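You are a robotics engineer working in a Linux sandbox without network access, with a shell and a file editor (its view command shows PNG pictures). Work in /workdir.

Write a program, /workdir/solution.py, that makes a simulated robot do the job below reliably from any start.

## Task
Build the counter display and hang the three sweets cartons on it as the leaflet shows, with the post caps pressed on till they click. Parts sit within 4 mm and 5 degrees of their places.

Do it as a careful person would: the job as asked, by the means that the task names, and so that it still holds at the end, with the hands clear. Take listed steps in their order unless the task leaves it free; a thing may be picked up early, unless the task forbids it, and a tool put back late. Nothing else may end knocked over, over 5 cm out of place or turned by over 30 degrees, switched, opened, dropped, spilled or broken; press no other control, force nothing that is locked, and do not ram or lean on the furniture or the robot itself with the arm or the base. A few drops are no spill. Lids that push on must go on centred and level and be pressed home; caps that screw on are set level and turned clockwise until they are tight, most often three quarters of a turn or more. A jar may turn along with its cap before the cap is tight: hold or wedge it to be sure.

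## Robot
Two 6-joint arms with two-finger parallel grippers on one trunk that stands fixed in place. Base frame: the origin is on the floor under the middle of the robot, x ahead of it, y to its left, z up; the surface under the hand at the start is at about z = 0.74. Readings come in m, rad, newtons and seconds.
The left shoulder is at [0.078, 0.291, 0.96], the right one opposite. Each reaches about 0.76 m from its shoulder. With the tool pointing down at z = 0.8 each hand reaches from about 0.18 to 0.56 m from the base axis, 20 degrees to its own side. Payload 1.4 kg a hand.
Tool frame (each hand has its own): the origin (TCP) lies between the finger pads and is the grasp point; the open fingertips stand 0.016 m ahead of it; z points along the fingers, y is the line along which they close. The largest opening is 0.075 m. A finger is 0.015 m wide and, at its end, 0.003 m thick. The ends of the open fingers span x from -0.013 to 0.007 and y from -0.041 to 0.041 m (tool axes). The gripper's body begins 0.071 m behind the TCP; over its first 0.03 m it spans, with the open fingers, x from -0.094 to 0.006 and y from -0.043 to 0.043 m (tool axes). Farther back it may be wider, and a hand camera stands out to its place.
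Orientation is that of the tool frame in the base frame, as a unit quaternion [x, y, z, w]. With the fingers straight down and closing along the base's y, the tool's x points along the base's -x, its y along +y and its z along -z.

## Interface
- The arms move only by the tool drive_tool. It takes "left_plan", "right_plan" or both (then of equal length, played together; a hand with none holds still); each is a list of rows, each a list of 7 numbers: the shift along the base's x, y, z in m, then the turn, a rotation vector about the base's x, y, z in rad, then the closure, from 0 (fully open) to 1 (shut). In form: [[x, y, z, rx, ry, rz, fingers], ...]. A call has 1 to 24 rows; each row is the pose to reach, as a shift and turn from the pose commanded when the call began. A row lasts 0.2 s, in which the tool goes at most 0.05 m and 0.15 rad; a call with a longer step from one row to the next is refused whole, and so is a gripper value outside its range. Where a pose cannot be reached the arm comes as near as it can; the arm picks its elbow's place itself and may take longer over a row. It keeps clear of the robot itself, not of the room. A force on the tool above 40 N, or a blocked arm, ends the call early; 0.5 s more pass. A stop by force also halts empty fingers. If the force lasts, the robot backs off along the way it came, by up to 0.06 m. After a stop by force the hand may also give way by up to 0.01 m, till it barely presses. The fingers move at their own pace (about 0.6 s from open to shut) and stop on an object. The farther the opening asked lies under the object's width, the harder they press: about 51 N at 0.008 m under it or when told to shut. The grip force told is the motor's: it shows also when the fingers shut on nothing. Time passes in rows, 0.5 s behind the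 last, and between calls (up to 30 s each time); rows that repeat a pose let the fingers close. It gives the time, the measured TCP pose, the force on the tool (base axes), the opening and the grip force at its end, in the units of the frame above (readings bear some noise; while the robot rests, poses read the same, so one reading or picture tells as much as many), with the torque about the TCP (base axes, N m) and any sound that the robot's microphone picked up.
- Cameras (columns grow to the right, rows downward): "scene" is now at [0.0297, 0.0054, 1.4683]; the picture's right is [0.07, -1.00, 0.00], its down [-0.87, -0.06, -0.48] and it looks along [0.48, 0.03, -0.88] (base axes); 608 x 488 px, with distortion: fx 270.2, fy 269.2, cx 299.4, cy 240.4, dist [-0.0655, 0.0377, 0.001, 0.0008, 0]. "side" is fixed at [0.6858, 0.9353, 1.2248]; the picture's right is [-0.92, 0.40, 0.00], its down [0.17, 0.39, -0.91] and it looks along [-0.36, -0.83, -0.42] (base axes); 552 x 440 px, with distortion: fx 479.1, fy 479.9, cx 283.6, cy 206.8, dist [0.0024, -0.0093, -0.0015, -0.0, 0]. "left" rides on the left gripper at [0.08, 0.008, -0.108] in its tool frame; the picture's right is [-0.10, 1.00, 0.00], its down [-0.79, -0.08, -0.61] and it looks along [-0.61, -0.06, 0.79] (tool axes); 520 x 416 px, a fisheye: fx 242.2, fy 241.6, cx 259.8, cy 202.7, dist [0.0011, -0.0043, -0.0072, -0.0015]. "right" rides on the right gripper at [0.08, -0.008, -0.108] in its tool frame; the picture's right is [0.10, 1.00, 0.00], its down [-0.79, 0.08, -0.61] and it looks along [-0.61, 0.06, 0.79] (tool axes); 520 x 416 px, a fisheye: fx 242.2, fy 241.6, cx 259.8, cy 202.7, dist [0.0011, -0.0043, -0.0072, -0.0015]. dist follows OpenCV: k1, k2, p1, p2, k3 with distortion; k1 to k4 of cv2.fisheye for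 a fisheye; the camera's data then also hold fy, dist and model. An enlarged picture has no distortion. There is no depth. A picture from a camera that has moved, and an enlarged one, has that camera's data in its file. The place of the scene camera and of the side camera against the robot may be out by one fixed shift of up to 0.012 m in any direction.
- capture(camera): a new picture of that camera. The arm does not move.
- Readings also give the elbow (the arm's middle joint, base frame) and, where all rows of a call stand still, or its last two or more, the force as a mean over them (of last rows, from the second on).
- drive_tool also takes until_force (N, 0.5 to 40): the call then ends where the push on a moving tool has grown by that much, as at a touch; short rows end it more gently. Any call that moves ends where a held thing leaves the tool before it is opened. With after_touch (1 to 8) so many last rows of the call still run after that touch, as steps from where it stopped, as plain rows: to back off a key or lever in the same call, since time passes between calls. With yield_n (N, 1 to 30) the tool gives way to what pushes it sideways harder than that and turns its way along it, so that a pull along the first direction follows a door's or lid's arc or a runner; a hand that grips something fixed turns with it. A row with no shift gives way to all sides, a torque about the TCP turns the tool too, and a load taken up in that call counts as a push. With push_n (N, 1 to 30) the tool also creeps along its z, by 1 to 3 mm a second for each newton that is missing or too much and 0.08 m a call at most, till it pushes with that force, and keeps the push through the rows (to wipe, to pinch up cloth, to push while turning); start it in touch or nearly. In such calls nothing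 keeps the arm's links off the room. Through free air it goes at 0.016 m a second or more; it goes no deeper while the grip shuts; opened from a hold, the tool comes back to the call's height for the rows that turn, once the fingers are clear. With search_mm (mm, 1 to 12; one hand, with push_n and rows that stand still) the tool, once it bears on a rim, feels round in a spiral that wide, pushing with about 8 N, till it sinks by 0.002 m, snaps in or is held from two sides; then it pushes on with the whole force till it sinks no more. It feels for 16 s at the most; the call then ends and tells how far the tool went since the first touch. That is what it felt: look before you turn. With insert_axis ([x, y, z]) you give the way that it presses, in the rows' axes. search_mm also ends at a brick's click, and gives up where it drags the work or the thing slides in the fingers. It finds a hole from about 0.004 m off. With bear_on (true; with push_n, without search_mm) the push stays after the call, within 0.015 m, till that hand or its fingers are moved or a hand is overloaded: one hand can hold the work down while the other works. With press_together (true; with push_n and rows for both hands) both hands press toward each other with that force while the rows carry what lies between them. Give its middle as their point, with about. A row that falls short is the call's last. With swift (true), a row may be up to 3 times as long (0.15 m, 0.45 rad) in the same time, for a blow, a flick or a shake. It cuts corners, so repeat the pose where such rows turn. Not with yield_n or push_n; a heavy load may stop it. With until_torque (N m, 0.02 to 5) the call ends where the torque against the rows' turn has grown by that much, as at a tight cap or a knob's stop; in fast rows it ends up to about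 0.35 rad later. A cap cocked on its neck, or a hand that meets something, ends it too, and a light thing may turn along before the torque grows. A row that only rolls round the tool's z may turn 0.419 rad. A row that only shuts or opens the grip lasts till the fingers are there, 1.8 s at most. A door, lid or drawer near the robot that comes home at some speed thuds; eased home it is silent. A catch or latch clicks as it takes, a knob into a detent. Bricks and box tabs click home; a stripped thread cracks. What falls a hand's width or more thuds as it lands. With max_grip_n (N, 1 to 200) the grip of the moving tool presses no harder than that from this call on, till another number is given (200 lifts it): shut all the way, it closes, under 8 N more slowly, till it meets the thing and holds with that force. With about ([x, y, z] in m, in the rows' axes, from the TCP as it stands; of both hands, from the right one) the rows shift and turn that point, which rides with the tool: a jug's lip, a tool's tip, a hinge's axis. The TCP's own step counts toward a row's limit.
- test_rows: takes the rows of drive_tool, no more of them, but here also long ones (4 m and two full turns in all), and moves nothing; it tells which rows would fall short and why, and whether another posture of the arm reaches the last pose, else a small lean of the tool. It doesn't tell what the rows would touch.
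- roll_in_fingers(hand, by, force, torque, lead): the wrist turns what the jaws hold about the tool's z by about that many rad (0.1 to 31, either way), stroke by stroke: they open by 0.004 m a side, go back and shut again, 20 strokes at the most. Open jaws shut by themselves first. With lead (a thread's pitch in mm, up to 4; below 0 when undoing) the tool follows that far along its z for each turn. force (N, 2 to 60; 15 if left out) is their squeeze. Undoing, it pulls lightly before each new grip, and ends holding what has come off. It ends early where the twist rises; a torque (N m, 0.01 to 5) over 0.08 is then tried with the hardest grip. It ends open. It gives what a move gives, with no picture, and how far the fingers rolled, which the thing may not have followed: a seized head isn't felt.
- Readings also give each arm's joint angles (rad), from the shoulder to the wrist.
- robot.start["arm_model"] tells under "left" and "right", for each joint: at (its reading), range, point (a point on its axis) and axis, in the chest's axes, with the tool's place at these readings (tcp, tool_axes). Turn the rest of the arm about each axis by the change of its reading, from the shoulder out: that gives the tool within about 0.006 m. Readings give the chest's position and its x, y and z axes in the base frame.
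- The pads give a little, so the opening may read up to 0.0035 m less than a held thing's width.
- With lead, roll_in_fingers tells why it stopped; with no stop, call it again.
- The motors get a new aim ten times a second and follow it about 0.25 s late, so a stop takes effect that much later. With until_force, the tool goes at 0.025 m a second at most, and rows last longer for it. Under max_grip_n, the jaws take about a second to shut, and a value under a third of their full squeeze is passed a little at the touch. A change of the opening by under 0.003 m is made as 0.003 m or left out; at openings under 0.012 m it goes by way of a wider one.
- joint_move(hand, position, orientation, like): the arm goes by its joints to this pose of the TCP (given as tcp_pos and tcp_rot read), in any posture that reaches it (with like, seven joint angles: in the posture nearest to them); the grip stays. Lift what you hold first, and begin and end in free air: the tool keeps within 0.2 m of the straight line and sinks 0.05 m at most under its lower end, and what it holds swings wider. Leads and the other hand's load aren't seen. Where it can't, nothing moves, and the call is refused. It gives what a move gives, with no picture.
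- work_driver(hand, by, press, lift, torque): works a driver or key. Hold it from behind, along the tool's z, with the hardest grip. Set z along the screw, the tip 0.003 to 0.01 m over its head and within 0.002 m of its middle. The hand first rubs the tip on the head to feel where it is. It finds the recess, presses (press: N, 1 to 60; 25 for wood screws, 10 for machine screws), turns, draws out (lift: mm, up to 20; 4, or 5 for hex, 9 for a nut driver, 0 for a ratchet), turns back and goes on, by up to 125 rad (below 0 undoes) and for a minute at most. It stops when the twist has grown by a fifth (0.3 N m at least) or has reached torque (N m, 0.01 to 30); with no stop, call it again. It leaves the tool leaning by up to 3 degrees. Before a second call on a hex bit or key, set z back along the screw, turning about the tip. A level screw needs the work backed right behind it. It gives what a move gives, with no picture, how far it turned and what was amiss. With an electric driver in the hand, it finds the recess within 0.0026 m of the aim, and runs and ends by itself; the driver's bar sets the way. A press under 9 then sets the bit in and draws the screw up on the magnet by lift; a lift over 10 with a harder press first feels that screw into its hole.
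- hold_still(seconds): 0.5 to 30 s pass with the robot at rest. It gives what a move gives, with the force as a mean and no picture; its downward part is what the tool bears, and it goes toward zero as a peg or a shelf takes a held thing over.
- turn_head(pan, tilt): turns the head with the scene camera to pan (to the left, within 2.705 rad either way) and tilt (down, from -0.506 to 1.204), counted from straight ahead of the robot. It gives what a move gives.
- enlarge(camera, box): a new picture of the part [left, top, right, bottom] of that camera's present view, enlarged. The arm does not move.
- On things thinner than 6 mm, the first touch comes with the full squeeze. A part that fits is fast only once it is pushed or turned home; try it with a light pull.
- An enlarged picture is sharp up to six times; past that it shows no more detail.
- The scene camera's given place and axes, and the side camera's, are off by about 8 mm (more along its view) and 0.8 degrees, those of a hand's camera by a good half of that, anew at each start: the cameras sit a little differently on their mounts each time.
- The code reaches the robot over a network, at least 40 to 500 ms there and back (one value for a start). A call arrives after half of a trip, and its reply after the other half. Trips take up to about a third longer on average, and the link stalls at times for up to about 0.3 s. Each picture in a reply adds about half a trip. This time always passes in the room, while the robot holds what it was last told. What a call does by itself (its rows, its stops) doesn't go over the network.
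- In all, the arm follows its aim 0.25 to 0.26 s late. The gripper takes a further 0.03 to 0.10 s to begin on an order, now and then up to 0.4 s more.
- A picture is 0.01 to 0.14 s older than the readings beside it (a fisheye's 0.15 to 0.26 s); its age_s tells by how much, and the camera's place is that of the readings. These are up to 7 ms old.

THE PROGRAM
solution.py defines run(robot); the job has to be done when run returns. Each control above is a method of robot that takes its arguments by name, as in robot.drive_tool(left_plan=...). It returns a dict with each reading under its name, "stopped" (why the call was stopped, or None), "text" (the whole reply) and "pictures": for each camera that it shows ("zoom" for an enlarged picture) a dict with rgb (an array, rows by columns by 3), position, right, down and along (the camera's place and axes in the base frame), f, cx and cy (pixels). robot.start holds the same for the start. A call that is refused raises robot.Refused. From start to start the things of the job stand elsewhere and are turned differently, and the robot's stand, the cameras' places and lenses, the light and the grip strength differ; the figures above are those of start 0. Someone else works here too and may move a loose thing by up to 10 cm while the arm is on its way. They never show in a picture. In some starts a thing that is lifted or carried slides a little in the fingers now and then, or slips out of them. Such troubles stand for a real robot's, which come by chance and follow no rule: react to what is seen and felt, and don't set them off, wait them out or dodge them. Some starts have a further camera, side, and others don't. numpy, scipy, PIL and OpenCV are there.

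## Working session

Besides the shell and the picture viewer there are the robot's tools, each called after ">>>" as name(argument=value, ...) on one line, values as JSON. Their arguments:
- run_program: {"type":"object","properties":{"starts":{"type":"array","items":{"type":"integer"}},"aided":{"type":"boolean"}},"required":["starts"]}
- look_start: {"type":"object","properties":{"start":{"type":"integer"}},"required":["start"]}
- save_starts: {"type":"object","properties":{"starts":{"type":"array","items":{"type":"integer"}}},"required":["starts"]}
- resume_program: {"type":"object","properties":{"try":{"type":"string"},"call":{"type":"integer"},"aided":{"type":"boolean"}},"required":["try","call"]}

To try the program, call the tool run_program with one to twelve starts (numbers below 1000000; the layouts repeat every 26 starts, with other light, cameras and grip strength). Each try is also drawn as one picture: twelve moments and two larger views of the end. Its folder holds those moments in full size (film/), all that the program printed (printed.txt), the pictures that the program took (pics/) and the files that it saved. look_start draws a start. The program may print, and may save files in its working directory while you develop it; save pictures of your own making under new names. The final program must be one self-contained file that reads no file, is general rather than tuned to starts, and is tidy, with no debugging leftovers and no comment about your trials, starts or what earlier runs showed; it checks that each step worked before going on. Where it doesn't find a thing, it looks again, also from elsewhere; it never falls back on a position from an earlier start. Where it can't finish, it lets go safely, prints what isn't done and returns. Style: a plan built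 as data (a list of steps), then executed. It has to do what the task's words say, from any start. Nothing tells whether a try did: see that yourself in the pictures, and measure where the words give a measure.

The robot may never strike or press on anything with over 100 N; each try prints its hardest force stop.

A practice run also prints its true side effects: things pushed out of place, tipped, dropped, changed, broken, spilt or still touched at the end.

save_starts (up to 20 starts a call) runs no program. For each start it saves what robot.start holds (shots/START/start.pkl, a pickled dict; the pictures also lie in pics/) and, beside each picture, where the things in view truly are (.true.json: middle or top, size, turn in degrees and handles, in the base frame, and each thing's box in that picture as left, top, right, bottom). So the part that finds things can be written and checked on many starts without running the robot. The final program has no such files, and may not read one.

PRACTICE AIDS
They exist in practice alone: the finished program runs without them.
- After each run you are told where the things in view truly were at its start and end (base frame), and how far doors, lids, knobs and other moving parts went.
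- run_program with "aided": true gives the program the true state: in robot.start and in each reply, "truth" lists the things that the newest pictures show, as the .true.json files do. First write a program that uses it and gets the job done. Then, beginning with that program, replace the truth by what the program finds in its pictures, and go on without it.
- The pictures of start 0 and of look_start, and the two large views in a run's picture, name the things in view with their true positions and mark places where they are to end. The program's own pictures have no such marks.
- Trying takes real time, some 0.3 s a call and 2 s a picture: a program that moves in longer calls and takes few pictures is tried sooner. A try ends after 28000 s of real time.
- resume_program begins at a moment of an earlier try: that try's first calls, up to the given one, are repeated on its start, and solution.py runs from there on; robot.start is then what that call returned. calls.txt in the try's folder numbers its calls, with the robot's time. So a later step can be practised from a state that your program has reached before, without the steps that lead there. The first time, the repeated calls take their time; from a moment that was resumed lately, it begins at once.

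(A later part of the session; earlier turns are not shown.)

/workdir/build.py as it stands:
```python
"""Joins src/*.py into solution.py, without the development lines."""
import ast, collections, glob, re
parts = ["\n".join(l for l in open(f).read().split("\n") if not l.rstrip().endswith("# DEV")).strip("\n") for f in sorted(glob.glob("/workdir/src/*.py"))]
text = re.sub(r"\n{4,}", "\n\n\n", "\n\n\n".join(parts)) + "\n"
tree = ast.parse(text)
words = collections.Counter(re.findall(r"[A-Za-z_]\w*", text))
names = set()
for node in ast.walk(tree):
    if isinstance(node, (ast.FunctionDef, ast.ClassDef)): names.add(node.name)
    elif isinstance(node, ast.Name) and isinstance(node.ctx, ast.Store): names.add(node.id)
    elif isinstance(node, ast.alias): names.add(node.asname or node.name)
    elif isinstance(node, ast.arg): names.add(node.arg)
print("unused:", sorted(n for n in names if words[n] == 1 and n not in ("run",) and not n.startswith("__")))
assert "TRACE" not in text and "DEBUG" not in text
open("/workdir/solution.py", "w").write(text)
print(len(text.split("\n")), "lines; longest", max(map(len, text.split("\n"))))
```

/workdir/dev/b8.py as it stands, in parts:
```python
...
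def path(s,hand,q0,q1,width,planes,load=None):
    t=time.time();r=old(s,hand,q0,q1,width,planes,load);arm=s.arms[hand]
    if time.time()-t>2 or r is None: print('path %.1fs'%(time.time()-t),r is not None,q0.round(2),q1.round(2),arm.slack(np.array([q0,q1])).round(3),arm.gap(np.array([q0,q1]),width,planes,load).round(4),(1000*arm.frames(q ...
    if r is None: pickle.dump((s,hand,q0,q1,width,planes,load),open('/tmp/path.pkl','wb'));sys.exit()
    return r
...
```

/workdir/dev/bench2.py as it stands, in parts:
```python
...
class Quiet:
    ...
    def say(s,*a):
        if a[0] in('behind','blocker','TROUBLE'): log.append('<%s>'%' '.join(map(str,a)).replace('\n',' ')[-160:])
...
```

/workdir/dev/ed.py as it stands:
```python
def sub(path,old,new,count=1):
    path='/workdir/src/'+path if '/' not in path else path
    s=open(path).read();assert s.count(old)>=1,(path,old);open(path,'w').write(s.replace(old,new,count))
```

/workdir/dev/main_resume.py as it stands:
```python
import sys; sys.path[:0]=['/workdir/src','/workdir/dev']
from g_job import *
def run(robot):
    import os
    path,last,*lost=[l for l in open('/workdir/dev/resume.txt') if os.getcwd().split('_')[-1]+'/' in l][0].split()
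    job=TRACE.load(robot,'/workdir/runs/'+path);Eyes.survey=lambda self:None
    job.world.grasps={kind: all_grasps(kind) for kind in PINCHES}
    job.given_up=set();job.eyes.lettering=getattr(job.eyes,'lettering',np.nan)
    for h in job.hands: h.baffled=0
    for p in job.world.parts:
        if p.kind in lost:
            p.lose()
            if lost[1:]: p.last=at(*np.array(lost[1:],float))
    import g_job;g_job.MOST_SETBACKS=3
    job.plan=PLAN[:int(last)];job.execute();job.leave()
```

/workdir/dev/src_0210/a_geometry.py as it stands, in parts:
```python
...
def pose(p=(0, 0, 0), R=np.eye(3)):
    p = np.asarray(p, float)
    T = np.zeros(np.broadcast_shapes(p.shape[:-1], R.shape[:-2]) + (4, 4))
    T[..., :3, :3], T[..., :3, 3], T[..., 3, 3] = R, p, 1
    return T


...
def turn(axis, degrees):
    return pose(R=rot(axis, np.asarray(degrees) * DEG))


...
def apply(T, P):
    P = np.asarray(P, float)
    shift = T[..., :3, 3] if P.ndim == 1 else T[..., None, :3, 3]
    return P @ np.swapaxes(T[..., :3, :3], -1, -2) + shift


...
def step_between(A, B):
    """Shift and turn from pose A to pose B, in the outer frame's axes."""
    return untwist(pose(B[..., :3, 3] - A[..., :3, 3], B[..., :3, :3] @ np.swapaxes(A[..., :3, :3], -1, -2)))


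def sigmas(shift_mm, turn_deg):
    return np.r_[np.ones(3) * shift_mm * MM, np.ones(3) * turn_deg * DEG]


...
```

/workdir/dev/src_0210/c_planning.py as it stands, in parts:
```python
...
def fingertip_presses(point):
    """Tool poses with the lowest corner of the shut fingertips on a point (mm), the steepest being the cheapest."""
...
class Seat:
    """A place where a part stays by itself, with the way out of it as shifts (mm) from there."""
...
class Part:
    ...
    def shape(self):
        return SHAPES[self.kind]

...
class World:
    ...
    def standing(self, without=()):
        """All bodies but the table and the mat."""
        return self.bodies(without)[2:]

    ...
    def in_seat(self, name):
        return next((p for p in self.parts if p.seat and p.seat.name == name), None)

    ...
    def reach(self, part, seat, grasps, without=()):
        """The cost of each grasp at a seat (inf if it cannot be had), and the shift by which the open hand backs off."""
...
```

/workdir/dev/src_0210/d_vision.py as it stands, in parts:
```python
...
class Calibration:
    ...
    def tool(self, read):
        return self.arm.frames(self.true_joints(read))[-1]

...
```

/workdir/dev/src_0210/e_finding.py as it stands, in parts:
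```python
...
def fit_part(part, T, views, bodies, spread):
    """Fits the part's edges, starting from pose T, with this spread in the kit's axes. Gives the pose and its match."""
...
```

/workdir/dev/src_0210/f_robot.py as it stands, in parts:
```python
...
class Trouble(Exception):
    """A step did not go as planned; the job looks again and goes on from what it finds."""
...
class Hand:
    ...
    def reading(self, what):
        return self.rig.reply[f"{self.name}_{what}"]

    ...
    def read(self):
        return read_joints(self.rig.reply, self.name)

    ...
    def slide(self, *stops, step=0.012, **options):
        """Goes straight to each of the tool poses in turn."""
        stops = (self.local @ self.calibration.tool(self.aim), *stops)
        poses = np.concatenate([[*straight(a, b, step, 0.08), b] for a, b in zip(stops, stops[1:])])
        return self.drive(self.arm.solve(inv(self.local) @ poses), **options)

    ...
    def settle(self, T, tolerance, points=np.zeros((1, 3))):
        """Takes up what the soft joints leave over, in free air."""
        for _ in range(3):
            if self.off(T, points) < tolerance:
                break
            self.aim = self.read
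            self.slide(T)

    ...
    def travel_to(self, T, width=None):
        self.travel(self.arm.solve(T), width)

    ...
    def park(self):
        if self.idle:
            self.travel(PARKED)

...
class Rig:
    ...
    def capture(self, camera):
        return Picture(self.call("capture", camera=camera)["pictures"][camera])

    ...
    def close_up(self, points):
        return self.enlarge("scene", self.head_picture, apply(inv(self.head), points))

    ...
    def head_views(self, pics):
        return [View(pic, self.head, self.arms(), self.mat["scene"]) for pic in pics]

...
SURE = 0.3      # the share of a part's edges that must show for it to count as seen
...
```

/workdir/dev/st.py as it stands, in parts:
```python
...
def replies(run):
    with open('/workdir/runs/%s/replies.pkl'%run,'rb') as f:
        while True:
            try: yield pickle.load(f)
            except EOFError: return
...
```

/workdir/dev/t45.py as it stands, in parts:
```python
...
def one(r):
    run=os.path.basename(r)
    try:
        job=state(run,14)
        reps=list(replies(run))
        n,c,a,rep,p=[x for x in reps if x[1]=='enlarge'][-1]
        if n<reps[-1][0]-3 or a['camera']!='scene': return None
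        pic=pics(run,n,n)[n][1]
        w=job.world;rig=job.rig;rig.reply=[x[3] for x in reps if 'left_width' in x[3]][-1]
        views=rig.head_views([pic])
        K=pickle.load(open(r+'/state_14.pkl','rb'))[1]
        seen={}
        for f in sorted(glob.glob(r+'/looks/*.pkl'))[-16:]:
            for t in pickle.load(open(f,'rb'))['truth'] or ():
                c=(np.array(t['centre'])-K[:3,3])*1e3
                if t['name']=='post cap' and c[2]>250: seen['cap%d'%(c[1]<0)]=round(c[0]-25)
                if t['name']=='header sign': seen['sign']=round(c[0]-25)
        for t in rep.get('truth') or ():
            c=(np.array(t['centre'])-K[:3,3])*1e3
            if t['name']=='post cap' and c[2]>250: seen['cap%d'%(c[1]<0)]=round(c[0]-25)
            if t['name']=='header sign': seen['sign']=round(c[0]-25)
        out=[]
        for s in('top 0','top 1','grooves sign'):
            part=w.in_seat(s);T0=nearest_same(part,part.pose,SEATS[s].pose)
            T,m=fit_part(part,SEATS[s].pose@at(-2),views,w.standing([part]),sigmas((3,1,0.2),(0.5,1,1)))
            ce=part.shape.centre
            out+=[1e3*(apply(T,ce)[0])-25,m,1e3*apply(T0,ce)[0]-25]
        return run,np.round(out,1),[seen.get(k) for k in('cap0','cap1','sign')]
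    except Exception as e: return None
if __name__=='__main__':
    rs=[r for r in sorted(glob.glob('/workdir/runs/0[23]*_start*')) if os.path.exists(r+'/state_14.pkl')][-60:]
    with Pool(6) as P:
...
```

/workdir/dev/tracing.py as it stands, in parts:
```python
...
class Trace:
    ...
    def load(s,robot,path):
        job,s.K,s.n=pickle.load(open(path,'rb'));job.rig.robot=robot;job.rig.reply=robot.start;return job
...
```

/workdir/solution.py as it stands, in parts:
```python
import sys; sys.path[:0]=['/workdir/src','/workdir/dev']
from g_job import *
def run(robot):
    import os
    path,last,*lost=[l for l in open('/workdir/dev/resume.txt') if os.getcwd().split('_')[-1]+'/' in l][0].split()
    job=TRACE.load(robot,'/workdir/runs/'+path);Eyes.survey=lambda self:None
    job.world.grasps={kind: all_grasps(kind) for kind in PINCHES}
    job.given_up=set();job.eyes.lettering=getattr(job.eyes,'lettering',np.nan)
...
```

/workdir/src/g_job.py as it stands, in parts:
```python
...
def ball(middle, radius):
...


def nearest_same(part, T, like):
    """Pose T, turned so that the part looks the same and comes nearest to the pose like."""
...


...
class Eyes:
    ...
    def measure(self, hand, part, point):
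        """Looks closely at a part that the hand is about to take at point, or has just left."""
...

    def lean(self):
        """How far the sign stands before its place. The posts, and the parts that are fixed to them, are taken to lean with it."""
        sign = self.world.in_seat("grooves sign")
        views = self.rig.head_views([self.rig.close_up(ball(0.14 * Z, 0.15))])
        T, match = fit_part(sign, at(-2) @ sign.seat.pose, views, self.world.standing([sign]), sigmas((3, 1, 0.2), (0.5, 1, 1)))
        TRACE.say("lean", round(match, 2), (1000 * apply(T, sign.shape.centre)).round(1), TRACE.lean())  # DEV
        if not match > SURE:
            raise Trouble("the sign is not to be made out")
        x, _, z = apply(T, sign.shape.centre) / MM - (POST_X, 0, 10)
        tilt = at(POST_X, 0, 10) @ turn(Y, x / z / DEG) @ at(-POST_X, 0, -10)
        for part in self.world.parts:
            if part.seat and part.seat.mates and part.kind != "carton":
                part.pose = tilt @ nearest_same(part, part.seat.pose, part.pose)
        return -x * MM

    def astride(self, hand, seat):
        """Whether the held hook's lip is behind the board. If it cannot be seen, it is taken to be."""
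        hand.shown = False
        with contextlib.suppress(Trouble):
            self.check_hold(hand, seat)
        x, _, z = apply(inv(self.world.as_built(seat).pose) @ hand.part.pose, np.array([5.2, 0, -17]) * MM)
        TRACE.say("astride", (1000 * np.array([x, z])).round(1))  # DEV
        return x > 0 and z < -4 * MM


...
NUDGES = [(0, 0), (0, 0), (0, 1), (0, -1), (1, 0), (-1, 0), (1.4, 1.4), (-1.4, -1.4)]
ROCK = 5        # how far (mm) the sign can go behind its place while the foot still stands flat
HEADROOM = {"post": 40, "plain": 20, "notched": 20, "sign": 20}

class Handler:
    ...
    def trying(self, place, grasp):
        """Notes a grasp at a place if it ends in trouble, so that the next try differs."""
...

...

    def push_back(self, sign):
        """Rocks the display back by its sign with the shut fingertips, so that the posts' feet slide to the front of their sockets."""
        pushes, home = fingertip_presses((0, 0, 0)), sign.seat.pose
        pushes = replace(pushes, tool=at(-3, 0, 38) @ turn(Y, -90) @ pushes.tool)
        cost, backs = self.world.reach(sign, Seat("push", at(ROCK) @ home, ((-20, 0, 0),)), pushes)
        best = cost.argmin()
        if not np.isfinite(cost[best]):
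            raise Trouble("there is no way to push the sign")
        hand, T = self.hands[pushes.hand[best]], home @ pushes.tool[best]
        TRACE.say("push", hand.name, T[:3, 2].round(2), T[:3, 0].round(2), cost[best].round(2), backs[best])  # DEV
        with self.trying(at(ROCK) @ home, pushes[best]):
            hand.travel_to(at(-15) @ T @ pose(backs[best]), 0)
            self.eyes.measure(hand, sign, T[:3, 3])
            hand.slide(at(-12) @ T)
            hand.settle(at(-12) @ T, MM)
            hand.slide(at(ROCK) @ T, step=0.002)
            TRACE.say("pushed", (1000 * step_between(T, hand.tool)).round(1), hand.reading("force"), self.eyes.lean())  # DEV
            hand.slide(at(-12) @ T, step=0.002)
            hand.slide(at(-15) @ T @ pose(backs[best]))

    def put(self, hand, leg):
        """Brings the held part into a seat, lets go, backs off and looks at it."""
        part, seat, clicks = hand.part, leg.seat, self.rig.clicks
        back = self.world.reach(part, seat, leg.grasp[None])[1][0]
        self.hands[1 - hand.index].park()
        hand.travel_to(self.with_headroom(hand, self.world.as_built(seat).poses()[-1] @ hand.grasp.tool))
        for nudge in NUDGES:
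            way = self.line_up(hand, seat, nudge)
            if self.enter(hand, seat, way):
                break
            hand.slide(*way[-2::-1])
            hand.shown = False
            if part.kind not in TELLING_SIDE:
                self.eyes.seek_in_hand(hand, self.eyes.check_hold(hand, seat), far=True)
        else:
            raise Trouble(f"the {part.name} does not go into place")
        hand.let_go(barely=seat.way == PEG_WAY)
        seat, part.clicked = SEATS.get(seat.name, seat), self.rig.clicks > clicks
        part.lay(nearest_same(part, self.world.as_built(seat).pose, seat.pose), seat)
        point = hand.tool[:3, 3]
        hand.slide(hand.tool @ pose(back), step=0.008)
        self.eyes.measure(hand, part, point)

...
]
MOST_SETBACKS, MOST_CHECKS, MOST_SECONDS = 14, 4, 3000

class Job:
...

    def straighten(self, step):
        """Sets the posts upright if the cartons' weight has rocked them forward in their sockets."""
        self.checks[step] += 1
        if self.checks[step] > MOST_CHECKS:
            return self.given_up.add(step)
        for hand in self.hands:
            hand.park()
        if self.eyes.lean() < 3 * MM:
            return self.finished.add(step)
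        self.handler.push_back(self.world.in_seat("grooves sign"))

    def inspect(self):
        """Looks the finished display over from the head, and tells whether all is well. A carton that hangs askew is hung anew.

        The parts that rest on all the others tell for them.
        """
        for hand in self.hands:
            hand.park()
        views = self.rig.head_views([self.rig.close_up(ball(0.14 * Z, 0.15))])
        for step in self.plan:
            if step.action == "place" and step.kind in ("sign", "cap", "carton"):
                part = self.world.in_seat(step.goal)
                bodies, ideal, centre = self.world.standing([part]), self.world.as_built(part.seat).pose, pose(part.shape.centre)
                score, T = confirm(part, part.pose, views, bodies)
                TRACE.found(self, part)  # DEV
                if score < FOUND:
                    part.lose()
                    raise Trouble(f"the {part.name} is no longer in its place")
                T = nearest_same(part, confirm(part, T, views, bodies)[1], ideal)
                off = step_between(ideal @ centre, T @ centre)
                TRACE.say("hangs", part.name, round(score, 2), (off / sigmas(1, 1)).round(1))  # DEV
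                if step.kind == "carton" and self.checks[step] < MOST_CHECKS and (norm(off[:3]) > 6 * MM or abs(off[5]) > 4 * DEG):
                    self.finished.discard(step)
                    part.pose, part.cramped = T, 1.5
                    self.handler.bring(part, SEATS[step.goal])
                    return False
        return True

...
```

```bash
cd /workdir; r=$(ls -d runs/*_start293 | tail -1); echo $r; sed -n '/STATE 15/,$p' $r/trace.txt | cut -c1-420 | head -70
```

```text
runs/039_start293
[542 838/40] STATE 15 call 542
[544 845/45]       miss r 27 [0.6, -0.8, 1.9] [-0.3, -0.4, -0.4] dq [-0.05, -0.1, -0.3, -0.07, -0.07, 0.33]
[545 845/46] lean 0.53 [ 22.2   0.  225. ] [('r sign', [22.0, 1.0, 225.0]), ('carton', [-14.0, 69.0, 123.0]), ('carton', [-14.0, -1.0, 123.0]), ('carton', [-13.0, -70.0, 123.0]), ('st cap', [22.0, 120.0, 260.0]), ('st cap', [22.0, -120.0, 260.0])]
[546 845/47] found sign [22.0, 0.0, 225.0] ERR[0.2, -1.0, -0.0] yaw0 tilt 1/1 v1.00 m0.57(t2)
[546 845/47] hangs sign 0.42 [ 0.2 -0.  -0.2 -0.3 -0.9 -0.3]
[546 845/47] found cap [22.0, 120.0, 260.0] ERR[-0.2, 0.0, -0.4] yaw0 tilt 1/1 v1.00 m0.63(t1) v1.00 m0.54(t2)
[546 845/47] hangs cap 0.48 [ 0.3 -0.1  0.3  0.3  0.3  1.1]
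[546 845/47] found cap [22.0, -120.0, 260.0] ERR[-0.2, 0.0, -0.4] yaw0 tilt 1/1 v1.00 m0.70(t1) v1.00 m0.63(t1)
[546 845/47] hangs cap 0.55 [ 1.  -0.3 -0.3 -1.1  0.3 -0.8]
[546 845/47] found red carton [-13.0, 70.0, 122.0] ERR[0.6, 0.6, -0.7] yaw-0 tilt 1/2 v1.00 m0.71(t1) v1.00 m0.58(t2)
[546 845/47] hangs red carton 0.43 [-1.2 -0.7 -0.2  0.3 -1.2 -0.1]
[546 845/47] found yellow carton [-13.0, -1.0, 122.0] ERR[1.1, 0.4, -0.6] yaw-0 tilt 1/2 v1.00 m0.64(t1) v1.00 m0.58(t2)
[546 845/47] hangs yellow carton 0.49 [-0.  -0.8 -0.9 -0.4 -0.6  0.1]
[546 845/47] found pink carton [-13.0, -70.0, 123.0] ERR[-0.1, 0.2, -0.3] yaw-0 tilt 2/2 v1.00 m0.73(t2) v1.00 m0.64(t1)
[546 845/47] hangs pink carton 0.58 [-0.4 -0.3  0.7  0.4 -1.   0.7]
```

```bash
cd /workdir; PYTHONPATH=dev python3 - <<'EOF'
from ed import sub
sub('g_job.py','if self.eyes.lean() < 3 * MM:','if self.eyes.lean() < MOST_LEAN:')
sub('g_job.py','MOST_SETBACKS, MOST_CHECKS, MOST_SECONDS = 14, 4, 3000','MOST_SETBACKS, MOST_CHECKS, MOST_SECONDS, MOST_LEAN = 14, 4, 3000, 3 * MM')
EOF
sed -i "s/g_job.MOST_SETBACKS=3/g_job.MOST_SETBACKS=3;g_job.MOST_LEAN=0.001;g_job.MOST_CHECKS=3/" dev/main_resume.py; cp dev/main_resume.py solution.py
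```

```text
(no output)
```

>>> resume_program(try="026_start293", call=519, aided=true)

```text
start 293: the program ran to its end; ended at 924 s after 68 calls; force stops 0; side effects: none; picture: runs/040_start293/film.png
truly, at the start (base frame, m): grooved post middle [0.51, -0.15, 0.874], turned -90.0 degrees; grooved post middle [0.51, -0.24, 0.874], turned -90.0 degrees; plain pegboard middle [0.385, 0.395, 0.784], turned -90.0 degrees; notched pegboard middle [0.475, 0.395, 0.791], turned -90.0 degrees; header sign middle [0.295, 0.395, 0.774], turned -90.0 degrees; display hook middle [0.388, -0.14, 0.781], turned -90.0 degrees; red sweets carton middle [0.246, -0.052, 0.797], turned 55.0 degrees; display hook middle [0.388, -0.21, 0.781], turned -90.0 degrees; yellow sweets carton middle [0.357, -0.326, 0.797], turned 6.0 degrees; display hook middle [0.388, -0.28, 0.781], turned -90.0 degrees; pink sweets carton middle [0.525, -0.316, 0.797], turned -159.0 degrees; post cap middle [0.187, 0.374, 0.752], turned 87.0 degrees; post cap middle [0.479, -0.196, 0.757], turned -37.0 degrees; stand board middle [0.385, 0.08, 0.769], turned -90.0 degrees; stand foot middle [0.415, 0.08, 0.771], turned -90.0 degrees
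truly, at the end (base frame, m): grooved post middle [0.439, 0.2, 0.884], turned -90.0 degrees; grooved post middle [0.439, -0.04, 0.884], turned -90.0 degrees; plain pegboard middle [0.44, 0.08, 0.829], turned 90.0 degrees; notched pegboard middle [0.439, 0.08, 0.906], turned -90.0 degrees; header sign middle [0.438, 0.081, 0.974], turned 90.0 degrees; display hook middle [0.411, 0.149, 0.922], turned -90.0 degrees; red sweets carton middle [0.401, 0.149, 0.872], turned -90.0 degrees; display hook middle [0.411, 0.079, 0.922], turned -90.0 degrees; yellow sweets carton middle [0.402, 0.079, 0.872], turned -90.0 degrees; display hook middle [0.411, 0.01, 0.922], turned -90.0 degrees; pink sweets carton middle [0.401, 0.01, 0.872], turned -90.0 degrees; post cap middle [0.438, 0.2, 1.009], turned -90.0 degrees; post cap middle [0.438, -0.04, 1.009], turned 90.0 degrees
Setback: the sign is not to be made out.
```

```bash
cd /workdir; r=$(ls -d runs/*_start293 | tail -1); echo $r; sed -n '/STATE 15/,$p' $r/trace.txt | cut -c1-420 | head -70
```

```text
runs/040_start293
[542 838/40] STATE 15 call 542
[543 844/43]       miss r 24 [0.1, -1.1, 1.3] [-0.3, 0.0, -0.3] dq [0.01, 0.08, -0.36, 0.04, 0.21, 0.28]
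[544 844/45] lean 0.53 [ 22.2   0.  225. ] [('r sign', [22.0, 1.0, 225.0]), ('carton', [-14.0, 69.0, 123.0]), ('carton', [-14.0, -1.0, 123.0]), ('carton', [-14.0, -70.0, 123.0]), ('st cap', [22.0, 120.0, 260.0]), ('st cap', [22.0, -120.0, 260.0])]
[544 844/45] push right [ 0.87  0.32 -0.38] [-0.35 -0.15 -0.92] 0.24 [ 0.     0.    -0.045]
[545 850/49] MEM 177
[546 852/50]       miss r 28 [0.1, 0.6, 0.3] [-0.0, 0.1, 0.0] dq [-0.01, 0.11, -0.3, 0.32, -0.1, 0.08]
[548 852/52] look006 r m0.59/351 cam[0.6 0.5 0.1 -0.1 -0.1 0.1] | sign q0.81 d[0.7 0.0 0.1 0.1 0.1 0.1] ERR[0.9, -1.0, 0.0] yaw0 tilt 1/1
[549 854/53]       miss r 5 [-0.6, -0.9, -0.5] [0.0, 0.2, -0.0] dq [-0.04, -0.15, 0.16, 0.22, -0.1, 0.19]
[550 855/54]       miss r 2 [-0.7, 0.8, 0.5] [0.1, 0.1, 0.1] dq [0.07, -0.04, -0.13, 0.22, -0.1, 0.19]
[551 856/54]       miss r 2 [0.5, 0.6, -0.5] [-0.3, -0.2, 0.0] dq [0.07, 0.25, -0.13, -0.18, 0.19, -0.33]
[552 859/56]       miss r 10 [-0.6, 1.4, -0.1] [-0.1, -0.2, 0.1] dq [0.19, 0.14, -0.06, -0.21, 0.14, -0.17]
[553 859/57] lean 0.0 [ 23.   0. 225.] [('r sign', [27.0, 1.0, 225.0]), ('carton', [-12.0, 69.0, 124.0]), ('carton', [-11.0, -1.0, 124.0]), ('carton', [-12.0, -70.0, 124.0]), ('st cap', [28.0, 120.0, 260.0]), ('st cap', [28.0, -120.0, 260.0]), ('d foot', [-0.0, -0.0, 22.0])]
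[553 859/57] TROUBLE the sign is not to be made out 
[554 862/61]    drive right 5 {'until_force': 8} F [-0.5, 0.6, 0.4] w 0.0 39.0 
[554 862/61]       miss r 5 [2.5, -0.6, -1.0] [-0.1, -0.2, -0.1] dq [-0.28, 0.28, 0.0, -0.43, -0.1, -0.33]
[557 870/66]       miss r 29 [-0.5, -0.4, 0.8] [-0.1, 0.1, -0.3] dq [-0.05, 0.01, -0.19, 0.1, 0.16, 0.16]
[558 870/67] kit 0.54 0.54 [-0.4  0.2  0.   0.  -0.   0.1]
[559 870/67] lean 0.53 [ 22.7   0.  225. ] [('r sign', [23.0, 1.0, 225.0]), ('carton', [-14.0, 69.0, 123.0]), ('carton', [-13.0, -1.0, 123.0]), ('carton', [-14.0, -70.0, 123.0]), ('st cap', [23.0, 120.0, 260.0]), ('st cap', [23.0, -120.0, 260.0])]
[559 870/68] push right [ 0.87  0.32 -0.38] [ 0.35 -0.94  0.01] 0.24 [ 0.     0.    -0.045]
[561 878/72]       miss r 29 [-0.2, 0.8, 1.0] [0.1, 0.1, -0.3] dq [0.1, 0.14, -0.58, 0.65, 0.26, 0.46]
[564 878/76] look007 r m0.53/553 cam[-0.6 -0.3 0.5 -0.0 -0.1 -0.0] | sign q0.65 d[-0.1 -0.1 -0.0 0.1 -1.2 0.0] ERR[-0.4, -1.1, -0.1] yaw0 tilt 2/1
[565 881/77]       miss r 5 [-0.4, 0.2, -0.0] [0.0, 0.0, -0.2] dq [0.1, 0.11, -0.22, 0.28, 0.25, 0.24]
[566 884/79]       miss r 10 [-0.5, 0.7, 0.5] [0.0, 0.1, -0.1] dq [0.12, 0.07, -0.33, 0.42, 0.18, 0.21]
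[567 884/80] lean 0.65 [ 25.7   0.  225. ] [('r sign', [26.0, 1.0, 225.0]), ('carton', [-13.0, 69.0, 123.0]), ('carton', [-12.0, -1.0, 123.0]), ('carton', [-13.0, -70.0, 123.0]), ('st cap', [26.0, 120.0, 260.0]), ('st cap', [26.0, -120.0, 260.0]), ('d foot', [-0.0, -0.0, 22.0])]
[567 884/80] pushed [ 4.5  0.7  0.5  0.1  1.1 -2. ] [-1.5, -0.9, -0.2] -0.0006896536684162839
[568 886/82]       miss r 10 [0.8, 1.5, -0.2] [-0.2, 0.0, 0.1] dq [-0.02, 0.34, -0.51, 0.28, -0.09, -0.16]
[569 888/83]       miss r 5 [1.4, 2.2, -0.6] [-0.1, 0.0, 0.1] dq [-0.08, 0.5, -0.53, 0.0, -0.19, -0.14]
[571 896/88]       miss r 31 [-1.4, -1.6, 1.3] [-0.1, -0.1, 0.2] dq [-0.46, 0.19, -0.49, 0.22, -0.24, -0.64]
[572 896/89] lean 0.52 [ 22.6   0.  225. ] [('r sign', [23.0, 1.0, 225.0]), ('carton', [-14.0, 69.0, 123.0]), ('carton', [-13.0, -1.0, 123.0]), ('carton', [-14.0, -70.0, 123.0]), ('st cap', [23.0, 120.0, 260.0]), ('st cap', [23.0, -120.0, 260.0])]
[572 896/90] push right [ 0.87  0.32 -0.38] [ 0.35 -0.94  0.01] 0.24 [ 0.     0.    -0.045]
[574 904/94]       miss r 30 [0.7, 0.8, -0.2] [0.1, 0.1, -0.3] dq [-0.02, 0.32, -0.48, 0.31, 0.14, 0.35]
[577 904/97] look008 r m0.53/559 cam[-0.0 0.5 0.4 -0.1 -0.1 -0.1] | sign q0.67 d[-0.2 0.1 -0.0 -0.1 -1.2 -0.1] ERR[-0.6, -0.9, -0.0] yaw-0 tilt 2/1
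[578 906/98]       miss r 5 [-0.6, -0.9, -1.0] [0.1, -0.1, -0.5] dq [0.12, 0.09, 0.13, -0.1, 0.51, 0.36]
[579 907/99]       miss r 2 [0.3, 1.3, 0.4] [0.1, -0.1, -0.0] dq [0.06, 0.21, -0.27, -0.1, 0.11, 0.01]
[580 908/99]       miss r 2 [0.6, -0.3, -0.2] [0.1, -0.1, -0.1] dq [-0.05, 0.09, 0.01, -0.22, 0.11, 0.01]
[581 911/101]       miss r 10 [0.0, -0.3, 0.1] [0.2, 0.0, -0.1] dq [-0.03, -0.06, 0.08, -0.08, -0.03, 0.15]
[582 911/102] lean 0.64 [ 27.1   0.  225. ] [('r sign', [27.0, 1.0, 225.0]), ('carton', [-12.0, 69.0, 123.0]), ('carton', [-11.0, -1.0, 123.0]), ('carton', [-12.0, -70.0, 123.0]), ('st cap', [27.0, 120.0, 260.0]), ('st cap', [27.0, -120.0, 260.0]), ('d foot', [-0.0, -0.0, 22.0])]
[582 911/102] pushed [ 5.  -0.3  0.1  3.4  0.5 -1.1] [-1.6, -0.9, 0.0] -0.002077949377990965
[583 914/104]       miss r 10 [2.2, 1.0, -0.2] [0.0, 0.1, 0.4] dq [-0.28, 0.21, -0.22, -0.21, -0.58, -0.33]
[584 916/105]       miss r 5 [0.7, 1.3, -0.6] [0.1, 0.0, 0.4] dq [-0.11, 0.09, 0.08, -0.47, -0.49, -0.3]
[586 923/109]       miss r 31 [-0.5, -1.3, -0.1] [0.4, 0.1, 0.2] dq [-0.28, 0.61, -0.61, 0.44, -0.25, -0.47]
[587 923/110] found sign [27.0, 0.0, 225.0] ERR[4.1, -1.0, -0.0] yaw0 tilt 1/1 v1.00 m0.54(t1)
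[587 923/110] hangs sign 0.39 [-2.5 -0.  -2.3  0.  -1.5  0. ]
[587 923/110] found cap [27.0, 120.0, 260.0] ERR[4.4, 0.0, -0.4] yaw0 tilt 1/1 v1.00 m0.58(t0) v1.00 m0.55(t1)
[587 923/110] hangs cap 0.43 [-3.2  0.7 -1.6  0.6 -0.7  1.3]
[587 923/110] found cap [27.0, -120.0, 260.0] ERR[4.4, 0.0, -0.4] yaw0 tilt 1/1 v1.00 m0.66(t1) v1.00 m0.60(t1)
[587 923/110] hangs cap 0.51 [-2.5 -0.4 -2.4 -0.6 -0.3 -0.5]
[587 923/110] found red carton [-13.0, 70.0, 122.0] ERR[0.6, 0.6, -0.7] yaw-0 tilt 1/2 v1.00 m0.66(t1) v1.00 m0.60(t2)
[587 923/110] hangs red carton 0.45 [-3.6 -0.8 -0.8  0.  -2.2 -0.3]
[587 923/110] found yellow carton [-13.0, -1.0, 122.0] ERR[0.1, 0.4, -0.6] yaw-0 tilt 1/2 v1.00 m0.62(t1) v1.00 m0.60(t2)
[587 923/110] hangs yellow carton 0.47 [-2.5 -0.8 -1.3 -0.4 -2.   0.1]
[587 923/111] found pink carton [-14.0, -70.0, 122.0] ERR[-0.1, 0.2, -0.6] yaw0 tilt 2/2 v1.00 m0.74(t2) v1.00 m0.62(t2)
[587 923/111] hangs pink carton 0.59 [-3.9 -0.3 -0.2  0.1 -2.2  0.2]
```

```bash
cd /workdir; python3 - <<'EOF'
import re
p='src/g_job.py';s=open(p).read()
a=s.index('    def push_back(');b=s.index('    def put(self, hand, leg)')
s=s[:a]+'''    def push_back(self, sign, depth):
        """Rocks the posts back, so that their feet slide to the front of the sockets: the shut fingertips push the sign by depth (mm)."""
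        pushes, home = fingertip_presses((0, 0, 0)), sign.seat.pose
        pushes = replace(pushes, tool=at(-3, 0, 38) @ turn(Y, -90) @ pushes.tool)
        cost, backs = self.world.reach(sign, Seat("pushed", at(depth) @ home, ((-15 - depth, 0, 0),)), pushes)
        best = cost.argmin()
        if not np.isfinite(cost[best]):
            raise Trouble("there is no way to push the sign")
        hand, T = self.hands[pushes.hand[best]], home @ pushes.tool[best]
        TRACE.say("push", depth, hand.name, T[:3, 2].round(2), T[:3, 0].round(2), cost[best].round(2), backs[best])  # DEV
        with self.trying(home, pushes[best]):
            hand.travel_to(at(-15) @ T @ pose(backs[best]), 0)
            self.eyes.measure(hand, sign, T[:3, 3])
            hand.slide(at(-12) @ T)
            hand.settle(at(-12) @ T, MM)
            hand.slide(at(depth) @ T, step=0.002)
            self.rig.capture("scene"), TRACE.say("pushed", (1000 * step_between(T, hand.tool)).round(1), hand.reading("force"), TRACE.lean())  # DEV
            hand.slide(at(-12) @ T, step=0.002)
            hand.slide(at(-15) @ T @ pose(backs[best]))

'''+s[b:]
s=s.replace('ROCK = 5        # how far (mm) the sign can go behind its place while the foot still stands flat\n','')
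a=s.index('    def lean(');b=s.index('    def astride(')
s=s[:a]+'''    def lean(self, sign):
        """How far the sign stands before its place (nan if it does not show). What is fixed to the posts is taken to lean with it."""
        views = self.rig.head_views([self.rig.close_up(ball(0.14 * Z, 0.15))])
        T, match = fit_part(sign, at(-2) @ sign.seat.pose, views, self.world.standing([sign]), sigmas((3, 1, 0.2), (0.5, 1, 1)))
        TRACE.say("lean", round(match, 2), (1000 * apply(T, sign.shape.centre)).round(1), TRACE.lean())  # DEV
        if not match > SURE:
            return np.nan
        pivot = at(POST_X, 0, 10)
        x, _, z = apply(inv(pivot) @ T, sign.shape.centre)
        for part in self.world.parts:
            if part.seat and part.seat.mates and part.kind != "carton":
                part.pose = pivot @ turn(Y, x / z / DEG) @ inv(pivot) @ nearest_same(part, part.seat.pose, part.pose)
        return -x

'''+s[b:]
a=s.index('    def straighten(');b=s.index('    def inspect(')
s=s[:a]+'''    def straighten(self, step):
        """Sets the posts upright if the cartons' weight has rocked them forward in their sockets, pushing farther each time."""
        sign = self.world.in_seat("grooves sign")
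        self.checks[step] += 1
        for hand in self.hands:
            hand.park()
        if not self.eyes.lean(sign) > MOST_LEAN:
            self.finished.add(step)
        elif self.checks[step] >= MOST_CHECKS:
            self.given_up.add(step)
        else:
            self.handler.push_back(sign, 4.5 + 2 * self.checks[step])

'''+s[b:]
open(p,'w').write(s)
EOF
sed -i "s/g_job.MOST_LEAN=0.001;g_job.MOST_CHECKS=3/g_job.MOST_LEAN=-0.01;g_job.MOST_CHECKS=5/" dev/main_resume.py; cp dev/main_resume.py solution.py
```

```text
(no output)
```

>>> resume_program(try="026_start293", call=519, aided=true)

```text
start 293: the program ran to its end; ended at 956 s after 87 calls; force stops 0; side effects: none; picture: runs/041_start293/film.png
truly, at the start (base frame, m): grooved post middle [0.51, -0.15, 0.874], turned -90.0 degrees; grooved post middle [0.51, -0.24, 0.874], turned -90.0 degrees; plain pegboard middle [0.385, 0.395, 0.784], turned -90.0 degrees; notched pegboard middle [0.475, 0.395, 0.791], turned -90.0 degrees; header sign middle [0.295, 0.395, 0.774], turned -90.0 degrees; display hook middle [0.388, -0.14, 0.781], turned -90.0 degrees; red sweets carton middle [0.246, -0.052, 0.797], turned 55.0 degrees; display hook middle [0.388, -0.21, 0.781], turned -90.0 degrees; yellow sweets carton middle [0.357, -0.326, 0.797], turned 6.0 degrees; display hook middle [0.388, -0.28, 0.781], turned -90.0 degrees; pink sweets carton middle [0.525, -0.316, 0.797], turned -159.0 degrees; post cap middle [0.187, 0.374, 0.752], turned 87.0 degrees; post cap middle [0.479, -0.196, 0.757], turned -37.0 degrees; stand board middle [0.385, 0.08, 0.769], turned -90.0 degrees; stand foot middle [0.415, 0.08, 0.771], turned -90.0 degrees
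truly, at the end (base frame, m): grooved post middle [0.44, 0.2, 0.884], turned -90.0 degrees; grooved post middle [0.44, -0.04, 0.884], turned -90.0 degrees; plain pegboard middle [0.44, 0.08, 0.829], turned 90.0 degrees; notched pegboard middle [0.44, 0.08, 0.906], turned -90.0 degrees; header sign middle [0.44, 0.081, 0.974], turned 90.0 degrees; display hook middle [0.412, 0.149, 0.922], turned -90.0 degrees; red sweets carton middle [0.402, 0.149, 0.872], turned -90.0 degrees; display hook middle [0.412, 0.079, 0.922], turned -90.0 degrees; yellow sweets carton middle [0.402, 0.079, 0.872], turned -90.0 degrees; display hook middle [0.412, 0.01, 0.922], turned -90.0 degrees; pink sweets carton middle [0.403, 0.01, 0.872], turned -90.0 degrees; post cap middle [0.44, 0.2, 1.009], turned -90.0 degrees; post cap middle [0.44, -0.04, 1.009], turned 90.0 degrees
```

```bash
cd /workdir; r=$(ls -d runs/*_start293 | tail -1); echo $r; sed -n '/STATE 15/,$p' $r/trace.txt | grep -v miss | cut -c1-420 | head -70
```

```text
runs/041_start293
[546 842/47] STATE 15 call 546
[549 850/52] lean 0.51 [ 22.2  -0.  225. ] [('r sign', [22.0, 1.0, 225.0]), ('carton', [-14.0, 69.0, 123.0]), ('carton', [-14.0, -1.0, 123.0]), ('carton', [-13.0, -70.0, 123.0]), ('st cap', [22.0, 120.0, 260.0]), ('st cap', [22.0, -120.0, 260.0])]
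[549 850/52] push 6.5 right [ 0.87  0.32 -0.38] [-0.35 -0.15 -0.92] 0.24 [ 0.     0.    -0.045]
[550 856/55] MEM 177
[553 858/57] look006 r m0.59/351 cam[0.5 1.0 0.1 -0.1 -0.1 0.1] | sign q0.81 d[0.7 -0.0 0.1 0.0 0.1 0.1] ERR[0.9, -1.0, 0.1] yaw0 tilt 1/1
[557 864/63] pushed [6.3 2.4 0.2 5.8 0.1 4.4] [-2.2, -1.4, -0.5] [('r sign', [29.0, 1.0, 225.0]), ('carton', [-11.0, 69.0, 124.0]), ('carton', [-11.0, -1.0, 124.0]), ('carton', [-10.0, -70.0, 124.0]), ('st cap', [29.0, 120.0, 260.0]), ('st cap', [29.0, -120.0, 260.0]), ('d foot', [-0.0, -0.0, 22.0])]
[562 875/70] lean 0.57 [ 24.5  -0.  225. ] [('r sign', [25.0, 1.0, 225.0]), ('carton', [-14.0, 69.0, 123.0]), ('carton', [-13.0, -1.0, 123.0]), ('carton', [-13.0, -70.0, 123.0]), ('st cap', [24.0, 120.0, 260.0]), ('st cap', [24.0, -120.0, 260.0])]
[562 875/70] push 8.5 right [ 0.87  0.32 -0.38] [-0.35 -0.15 -0.92] 0.24 [ 0.     0.    -0.045]
[566 882/76] look007 r m0.59/349 cam[0.2 0.4 0.6 -0.1 -0.2 0.0] | sign q0.81 d[0.8 0.0 -0.0 -0.0 0.1 0.1] ERR[0.4, -1.0, -0.0] yaw0 tilt 0/1
[571 890/81] pushed [7.8 1.1 0.1 7.6 3.7 6.7] [-2.6, -1.4, 0.4] [('r sign', [29.0, 1.0, 225.0]), ('carton', [-11.0, 69.0, 124.0]), ('carton', [-10.0, -1.0, 124.0]), ('carton', [-10.0, -70.0, 124.0]), ('st cap', [30.0, 120.0, 260.0]), ('st cap', [30.0, -120.0, 260.0]), ('d foot', [-0.0, -0.0, 22.0])]
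[576 901/89] lean 0.56 [ 24.6  -0.  225. ] [('r sign', [25.0, 1.0, 225.0]), ('carton', [-13.0, 69.0, 123.0]), ('carton', [-13.0, -1.0, 123.0]), ('carton', [-13.0, -70.0, 123.0]), ('st cap', [24.0, 120.0, 260.0]), ('st cap', [25.0, -120.0, 260.0])]
[576 901/89] push 10.5 right [ 0.87  0.32 -0.38] [-0.35 -0.15 -0.92] 0.24 [ 0.     0.    -0.045]
[580 908/96] look008 r m0.60/344 cam[0.7 0.5 -0.0 -0.1 -0.1 0.0] | sign q0.72 d[0.7 -0.1 0.0 0.1 0.1 0.1] ERR[0.3, -1.1, 0.0] yaw0 tilt 0/1
[585 916/102] pushed [ 8.   4.  -1.8  5.8 10.7 17.9] [-2.0, -0.3, -0.4] [('r sign', [30.0, 1.0, 225.0]), ('carton', [-11.0, 69.0, 124.0]), ('carton', [-10.0, -1.0, 124.0]), ('carton', [-10.0, -70.0, 124.0]), ('st cap', [30.0, 120.0, 260.0]), ('st cap', [30.0, -120.0, 260.0]), ('d foot', [-0.0, -0.0, 22.0])]
[590 928/112] lean 0.57 [ 24.6  -0.  225. ] [('r sign', [25.0, 1.0, 225.0]), ('carton', [-13.0, 69.0, 123.0]), ('carton', [-13.0, -1.0, 123.0]), ('carton', [-12.0, -70.0, 123.0]), ('st cap', [24.0, 120.0, 260.0]), ('st cap', [25.0, -120.0, 260.0])]
[590 928/112] push 12.5 right [ 0.87  0.32 -0.38] [-0.35 -0.15 -0.92] 0.24 [ 0.     0.    -0.045]
[594 935/117] look009 r m0.58/349 cam[1.2 0.7 -0.2 -0.1 0.0 0.1] | sign q0.80 d[0.9 0.0 -0.0 -0.0 0.1 0.1] ERR[0.5, -1.0, -0.0] yaw0 tilt 0/1
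[600 944/124] pushed [ 7.7  2.  -5.3 -5.  21.8 16. ] [-3.9, -1.4, 0.0] [('r sign', [30.0, 1.0, 225.0]), ('carton', [-11.0, 69.0, 124.0]), ('carton', [-10.0, -1.0, 124.0]), ('carton', [-10.0, -70.0, 124.0]), ('st cap', [30.0, 120.0, 260.0]), ('st cap', [30.0, -120.0, 260.0]), ('d foot', [-0.0, -0.0, 22.0])]
[605 956/132] lean 0.57 [ 24.7  -0.  225. ] [('r sign', [25.0, 1.0, 225.0]), ('carton', [-13.0, 69.0, 123.0]), ('carton', [-13.0, -1.0, 123.0]), ('carton', [-12.0, -70.0, 123.0]), ('st cap', [25.0, 120.0, 260.0]), ('st cap', [25.0, -120.0, 260.0])]
[606 956/133] found sign [25.0, 0.0, 225.0] ERR[-0.3, -1.0, -0.0] yaw0 tilt 0/1 v1.00 m0.59(t1)
[606 956/133] hangs sign 0.44 [ 0.2 -0.  -0.3 -0.2 -1.1 -0.1]
[606 956/133] found cap [25.0, 120.0, 260.0] ERR[-0.3, 0.0, -0.4] yaw0 tilt 0/0 v1.00 m0.62(t0) v1.00 m0.58(t1)
[606 956/133] hangs cap 0.47 [-0.1 -0.1  0.2  0.4 -0.1  1. ]
[606 956/133] found cap [25.0, -120.0, 260.0] ERR[-0.3, 0.0, -0.4] yaw0 tilt 0/0 v1.00 m0.70(t1) v1.00 m0.63(t0)
[606 956/133] hangs cap 0.55 [ 0.4 -0.2 -0.4 -0.8  0.1 -0.8]
[606 956/133] found red carton [-13.0, 70.0, 122.0] ERR[-0.4, 0.6, -0.7] yaw-0 tilt 1/2 v1.00 m0.69(t1) v1.00 m0.55(t1)
[606 956/133] hangs red carton 0.4 [-1.9 -1.1  0.4  0.2 -1.4 -0.1]
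[606 956/133] found yellow carton [-13.0, -1.0, 122.0] ERR[0.1, 0.4, -0.6] yaw-0 tilt 1/1 v1.00 m0.64(t1) v1.00 m0.55(t2)
[606 956/133] hangs yellow carton 0.49 [-0.5 -0.8 -0.5 -0.3 -1.1  0.2]
[606 956/133] found pink carton [-14.0, -70.0, 123.0] ERR[-1.5, 0.1, -0.4] yaw0 tilt 2/2 v1.00 m0.72(t1) v1.00 m0.64(t1)
[606 956/133] hangs pink carton 0.57 [-1.3 -0.4  0.9  0.1 -1.5  0.1]
```

```bash
cd /workdir; PYTHONPATH=dev python3 - <<'EOF'
from ed import sub
sub('g_job.py','''    def push_back(self, sign, depth):
        """Rocks the posts back, so that their feet slide to the front of the sockets: the shut fingertips push the sign by depth (mm)."""
''','''    def push_back(self, sign):
        """Rocks the posts back by the sign, with the shut fingertips, so that their feet slide to the front of the sockets."""
''')
sub('g_job.py','Seat("pushed", at(depth) @ home, ((-15 - depth, 0, 0),))','Seat("pushed", at(8) @ home, ((-23, 0, 0),))')
sub('g_job.py','TRACE.say("push", depth, ','TRACE.say("push", ')
sub('g_job.py','hand.slide(at(depth) @ T, step=0.002)','hand.slide(at(8) @ T, step=0.002)')
sub('g_job.py','self.handler.push_back(sign, 4.5 + 2 * self.checks[step])','self.handler.push_back(sign)')
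sub('g_job.py',' rocked them forward in their sockets, pushing farther each time."""',' rocked them forward in their sockets."""')
sub('g_job.py','14, 4, 3000, 3 * MM','14, 4, 3000, 2.5 * MM')
EOF
cd dev; cat > t47.py <<'EOF'
from st import *
import os
rows=[]
for r in sorted(glob.glob('/workdir/runs/0[23]*_start*')):
    if not os.path.exists(r+'/state_14.pkl') or not os.path.exists(r+'/trace.txt'): continue
    K=pickle.load(open(r+'/state_14.pkl','rb'))[1]
    tr=[x[3]['truth'] for x in replies(os.path.basename(r)) if x[3].get('truth')]
    if K is None or not tr: continue
    c={t['name'].split()[0]:((np.array(t['centre'])-K[:3,3])*1e3-[-12,0,123]).round() for t in tr[-1] if 'sweets' in t['name']}
    h={l.split()[3]:l.split('[')[-1].strip(' ]\n').split() for l in open(r+'/trace.txt') if ' hangs ' in l and 'carton' in l}
    for k,v in c.items():
        if abs(v[2])<8: rows.append((r[-12:],k,v[0],v[2],h.get(k,[None])[0]))
print(np.unique([r[2] for r in rows],return_counts=True))
print(*[r for r in rows if abs(r[2])>=3 or r[4] and abs(float(r[4]))>2.8],sep='\n')
EOF
OMP_NUM_THREADS=1 python3 t47.py | head -50; grep -n "inspect" bench2.py
```

```text
(array([-4., -3., -2., -1., -0.,  1.,  2.,  3., 17.]), array([ 2, 13, 33, 63, 72, 28, 12,  4,  1]))
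('022_start164', 'red', np.float64(-4.0), np.float64(0.0), None)
('024_start211', 'red', np.float64(-3.0), np.float64(0.0), None)
('024_start214', 'yellow', np.float64(-3.0), np.float64(0.0), None)
('024_start222', 'red', np.float64(-3.0), np.float64(0.0), None)
('026_start289', 'pink', np.float64(-3.0), np.float64(-1.0), None)
('026_start293', 'red', np.float64(-4.0), np.float64(-1.0), None)
('026_start293', 'yellow', np.float64(-3.0), np.float64(-1.0), None)
('026_start295', 'red', np.float64(-3.0), np.float64(0.0), None)
('026_start296', 'yellow', np.float64(-3.0), np.float64(0.0), None)
('028_start299', 'pink', np.float64(-3.0), np.float64(0.0), None)
('028_start300', 'red', np.float64(-3.0), np.float64(-1.0), None)
('028_start301', 'red', np.float64(-3.0), np.float64(0.0), None)
('028_start304', 'pink', np.float64(3.0), np.float64(0.0), None)
('032_start312', 'yellow', np.float64(17.0), np.float64(1.0), None)
('032_start319', 'red', np.float64(-3.0), np.float64(-1.0), None)
('032_start319', 'yellow', np.float64(-3.0), np.float64(-1.0), None)
('032_start319', 'pink', np.float64(3.0), np.float64(0.0), None)
('033_start331', 'yellow', np.float64(3.0), np.float64(0.0), None)
('035_start349', 'red', np.float64(-2.0), np.float64(0.0), '-3.8')
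('035_start351', 'pink', np.float64(3.0), np.float64(0.0), '1.7')
('035_start352', 'red', np.float64(-1.0), np.float64(0.0), '-3.2')
('035_start355', 'pink', np.float64(0.0), np.float64(0.0), '-2.9')
('035_start356', 'yellow', np.float64(-1.0), np.float64(0.0), '-3.8')
('035_start358', 'red', np.float64(-3.0), np.float64(0.0), '-3.3')
38:Job.inspect=lambda s:[h.park() for h in s.hands]
```

```bash
cd /workdir; sed -i 's/^Job.inspect=lambda s:\[h.park() for h in s.hands\]/&\nEyes.lean=lambda s,sign:0/' dev/bench2.py; python3 build.py; cp solution.py dev/built_042.py; rm -rf dev/src_0312; cp -r src dev/src_0312; diff dev/built_037.py solution.py; python3 -c "import runpy;print(len(runpy.run_path('solution.py')['PLAN']))"; python3 -m pyflakes solution.py 2>&1 | head; awk 'length>140' solution.py | head -5
```

```text
unused: []
3118 lines; longest 142
2578a2579,2591
>     def lean(self, sign):
>         """How far the sign stands before its place (nan if it does not show). What is fixed to the posts is taken to lean with it."""
>         views = self.rig.head_views([self.rig.close_up(ball(0.14 * Z, 0.15))])
>         T, match = fit_part(sign, at(-2) @ sign.seat.pose, views, self.world.standing([sign]), sigmas((3, 1, 0.2), (0.5, 1, 1)))
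>         if not match > SURE:
>             return np.nan
>         pivot = at(POST_X, 0, 10)
>         x, _, z = apply(inv(pivot) @ T, sign.shape.centre)
>         for part in self.world.parts:
>             if part.seat and part.seat.mates and part.kind != "carton":
>                 part.pose = pivot @ turn(Y, x / z / DEG) @ inv(pivot) @ nearest_same(part, part.seat.pose, part.pose)
>         return -x
> 
2786a2800,2817
>     def push_back(self, sign):
>         """Rocks the posts back by the sign, with the shut fingertips, so that their feet slide to the front of the sockets."""
>         pushes, home = fingertip_presses((0, 0, 0)), sign.seat.pose
>         pushes = replace(pushes, tool=at(-3, 0, 38) @ turn(Y, -90) @ pushes.tool)
>         cost, backs = self.world.reach(sign, Seat("pushed", at(8) @ home, ((-23, 0, 0),)), pushes)
>         best = cost.argmin()
>         if not np.isfinite(cost[best]):
>             raise Trouble("there is no way to push the sign")
>         hand, T = self.hands[pushes.hand[best]], home @ pushes.tool[best]
>         with self.trying(home, pushes[best]):
>             hand.travel_to(at(-15) @ T @ pose(backs[best]), 0)
>             self.eyes.measure(hand, sign, T[:3, 3])
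>             hand.slide(at(-12) @ T)
>             hand.settle(at(-12) @ T, MM)
>             hand.slide(at(8) @ T, step=0.002)
>             hand.slide(at(-12) @ T, step=0.002)
>             hand.slide(at(-15) @ T @ pose(backs[best]))
> 
2887a2919
>     Step("the posts upright in the foot under the cartons' weight", "foot", "mat", action="straighten"),
2889c2921
< MOST_SETBACKS, MOST_CHECKS, MOST_SECONDS = 14, 4, 3000
---
> MOST_SETBACKS, MOST_CHECKS, MOST_SECONDS, MOST_LEAN = 14, 4, 3000, 2.5 * MM
2996a3029,3041
> 
>     def straighten(self, step):
>         """Sets the posts upright if the cartons' weight has rocked them forward in their sockets."""
>         sign = self.world.in_seat("grooves sign")
>         self.checks[step] += 1
>         for hand in self.hands:
>             hand.park()
>         if not self.eyes.lean(sign) > MOST_LEAN:
>             self.finished.add(step)
>         elif self.checks[step] >= MOST_CHECKS:
>             self.given_up.add(step)
>         else:
>             self.handler.push_back(sign)
16
python3.13: No module named pyflakes
            rows += [p for p in pinches((0, y, height / 2), Z, width, 25, cost, depth=-1 if tilt else 2, tilt=tilt) if abs(p[0][1, 2]) < 0.55]
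            cost = hope[k] + sum(world.meeting(self.part, self.places[k], grasps[i], grasps[j], self.without)[0] for i, j in ((a, b), (b, a)))
        total, *bias = np.tensordot(np.abs(along) * [np.ones(len(uv)), np.cos(2 * np.angle(along)), np.sin(2 * np.angle(along))], support, 1)
        holds = holds[(gap(PADS, holds, part.shape.planes) < 6 * MM) & (hand_gap(holds, hand.reading("width"), part.shape.planes) > -8 * MM)]
```

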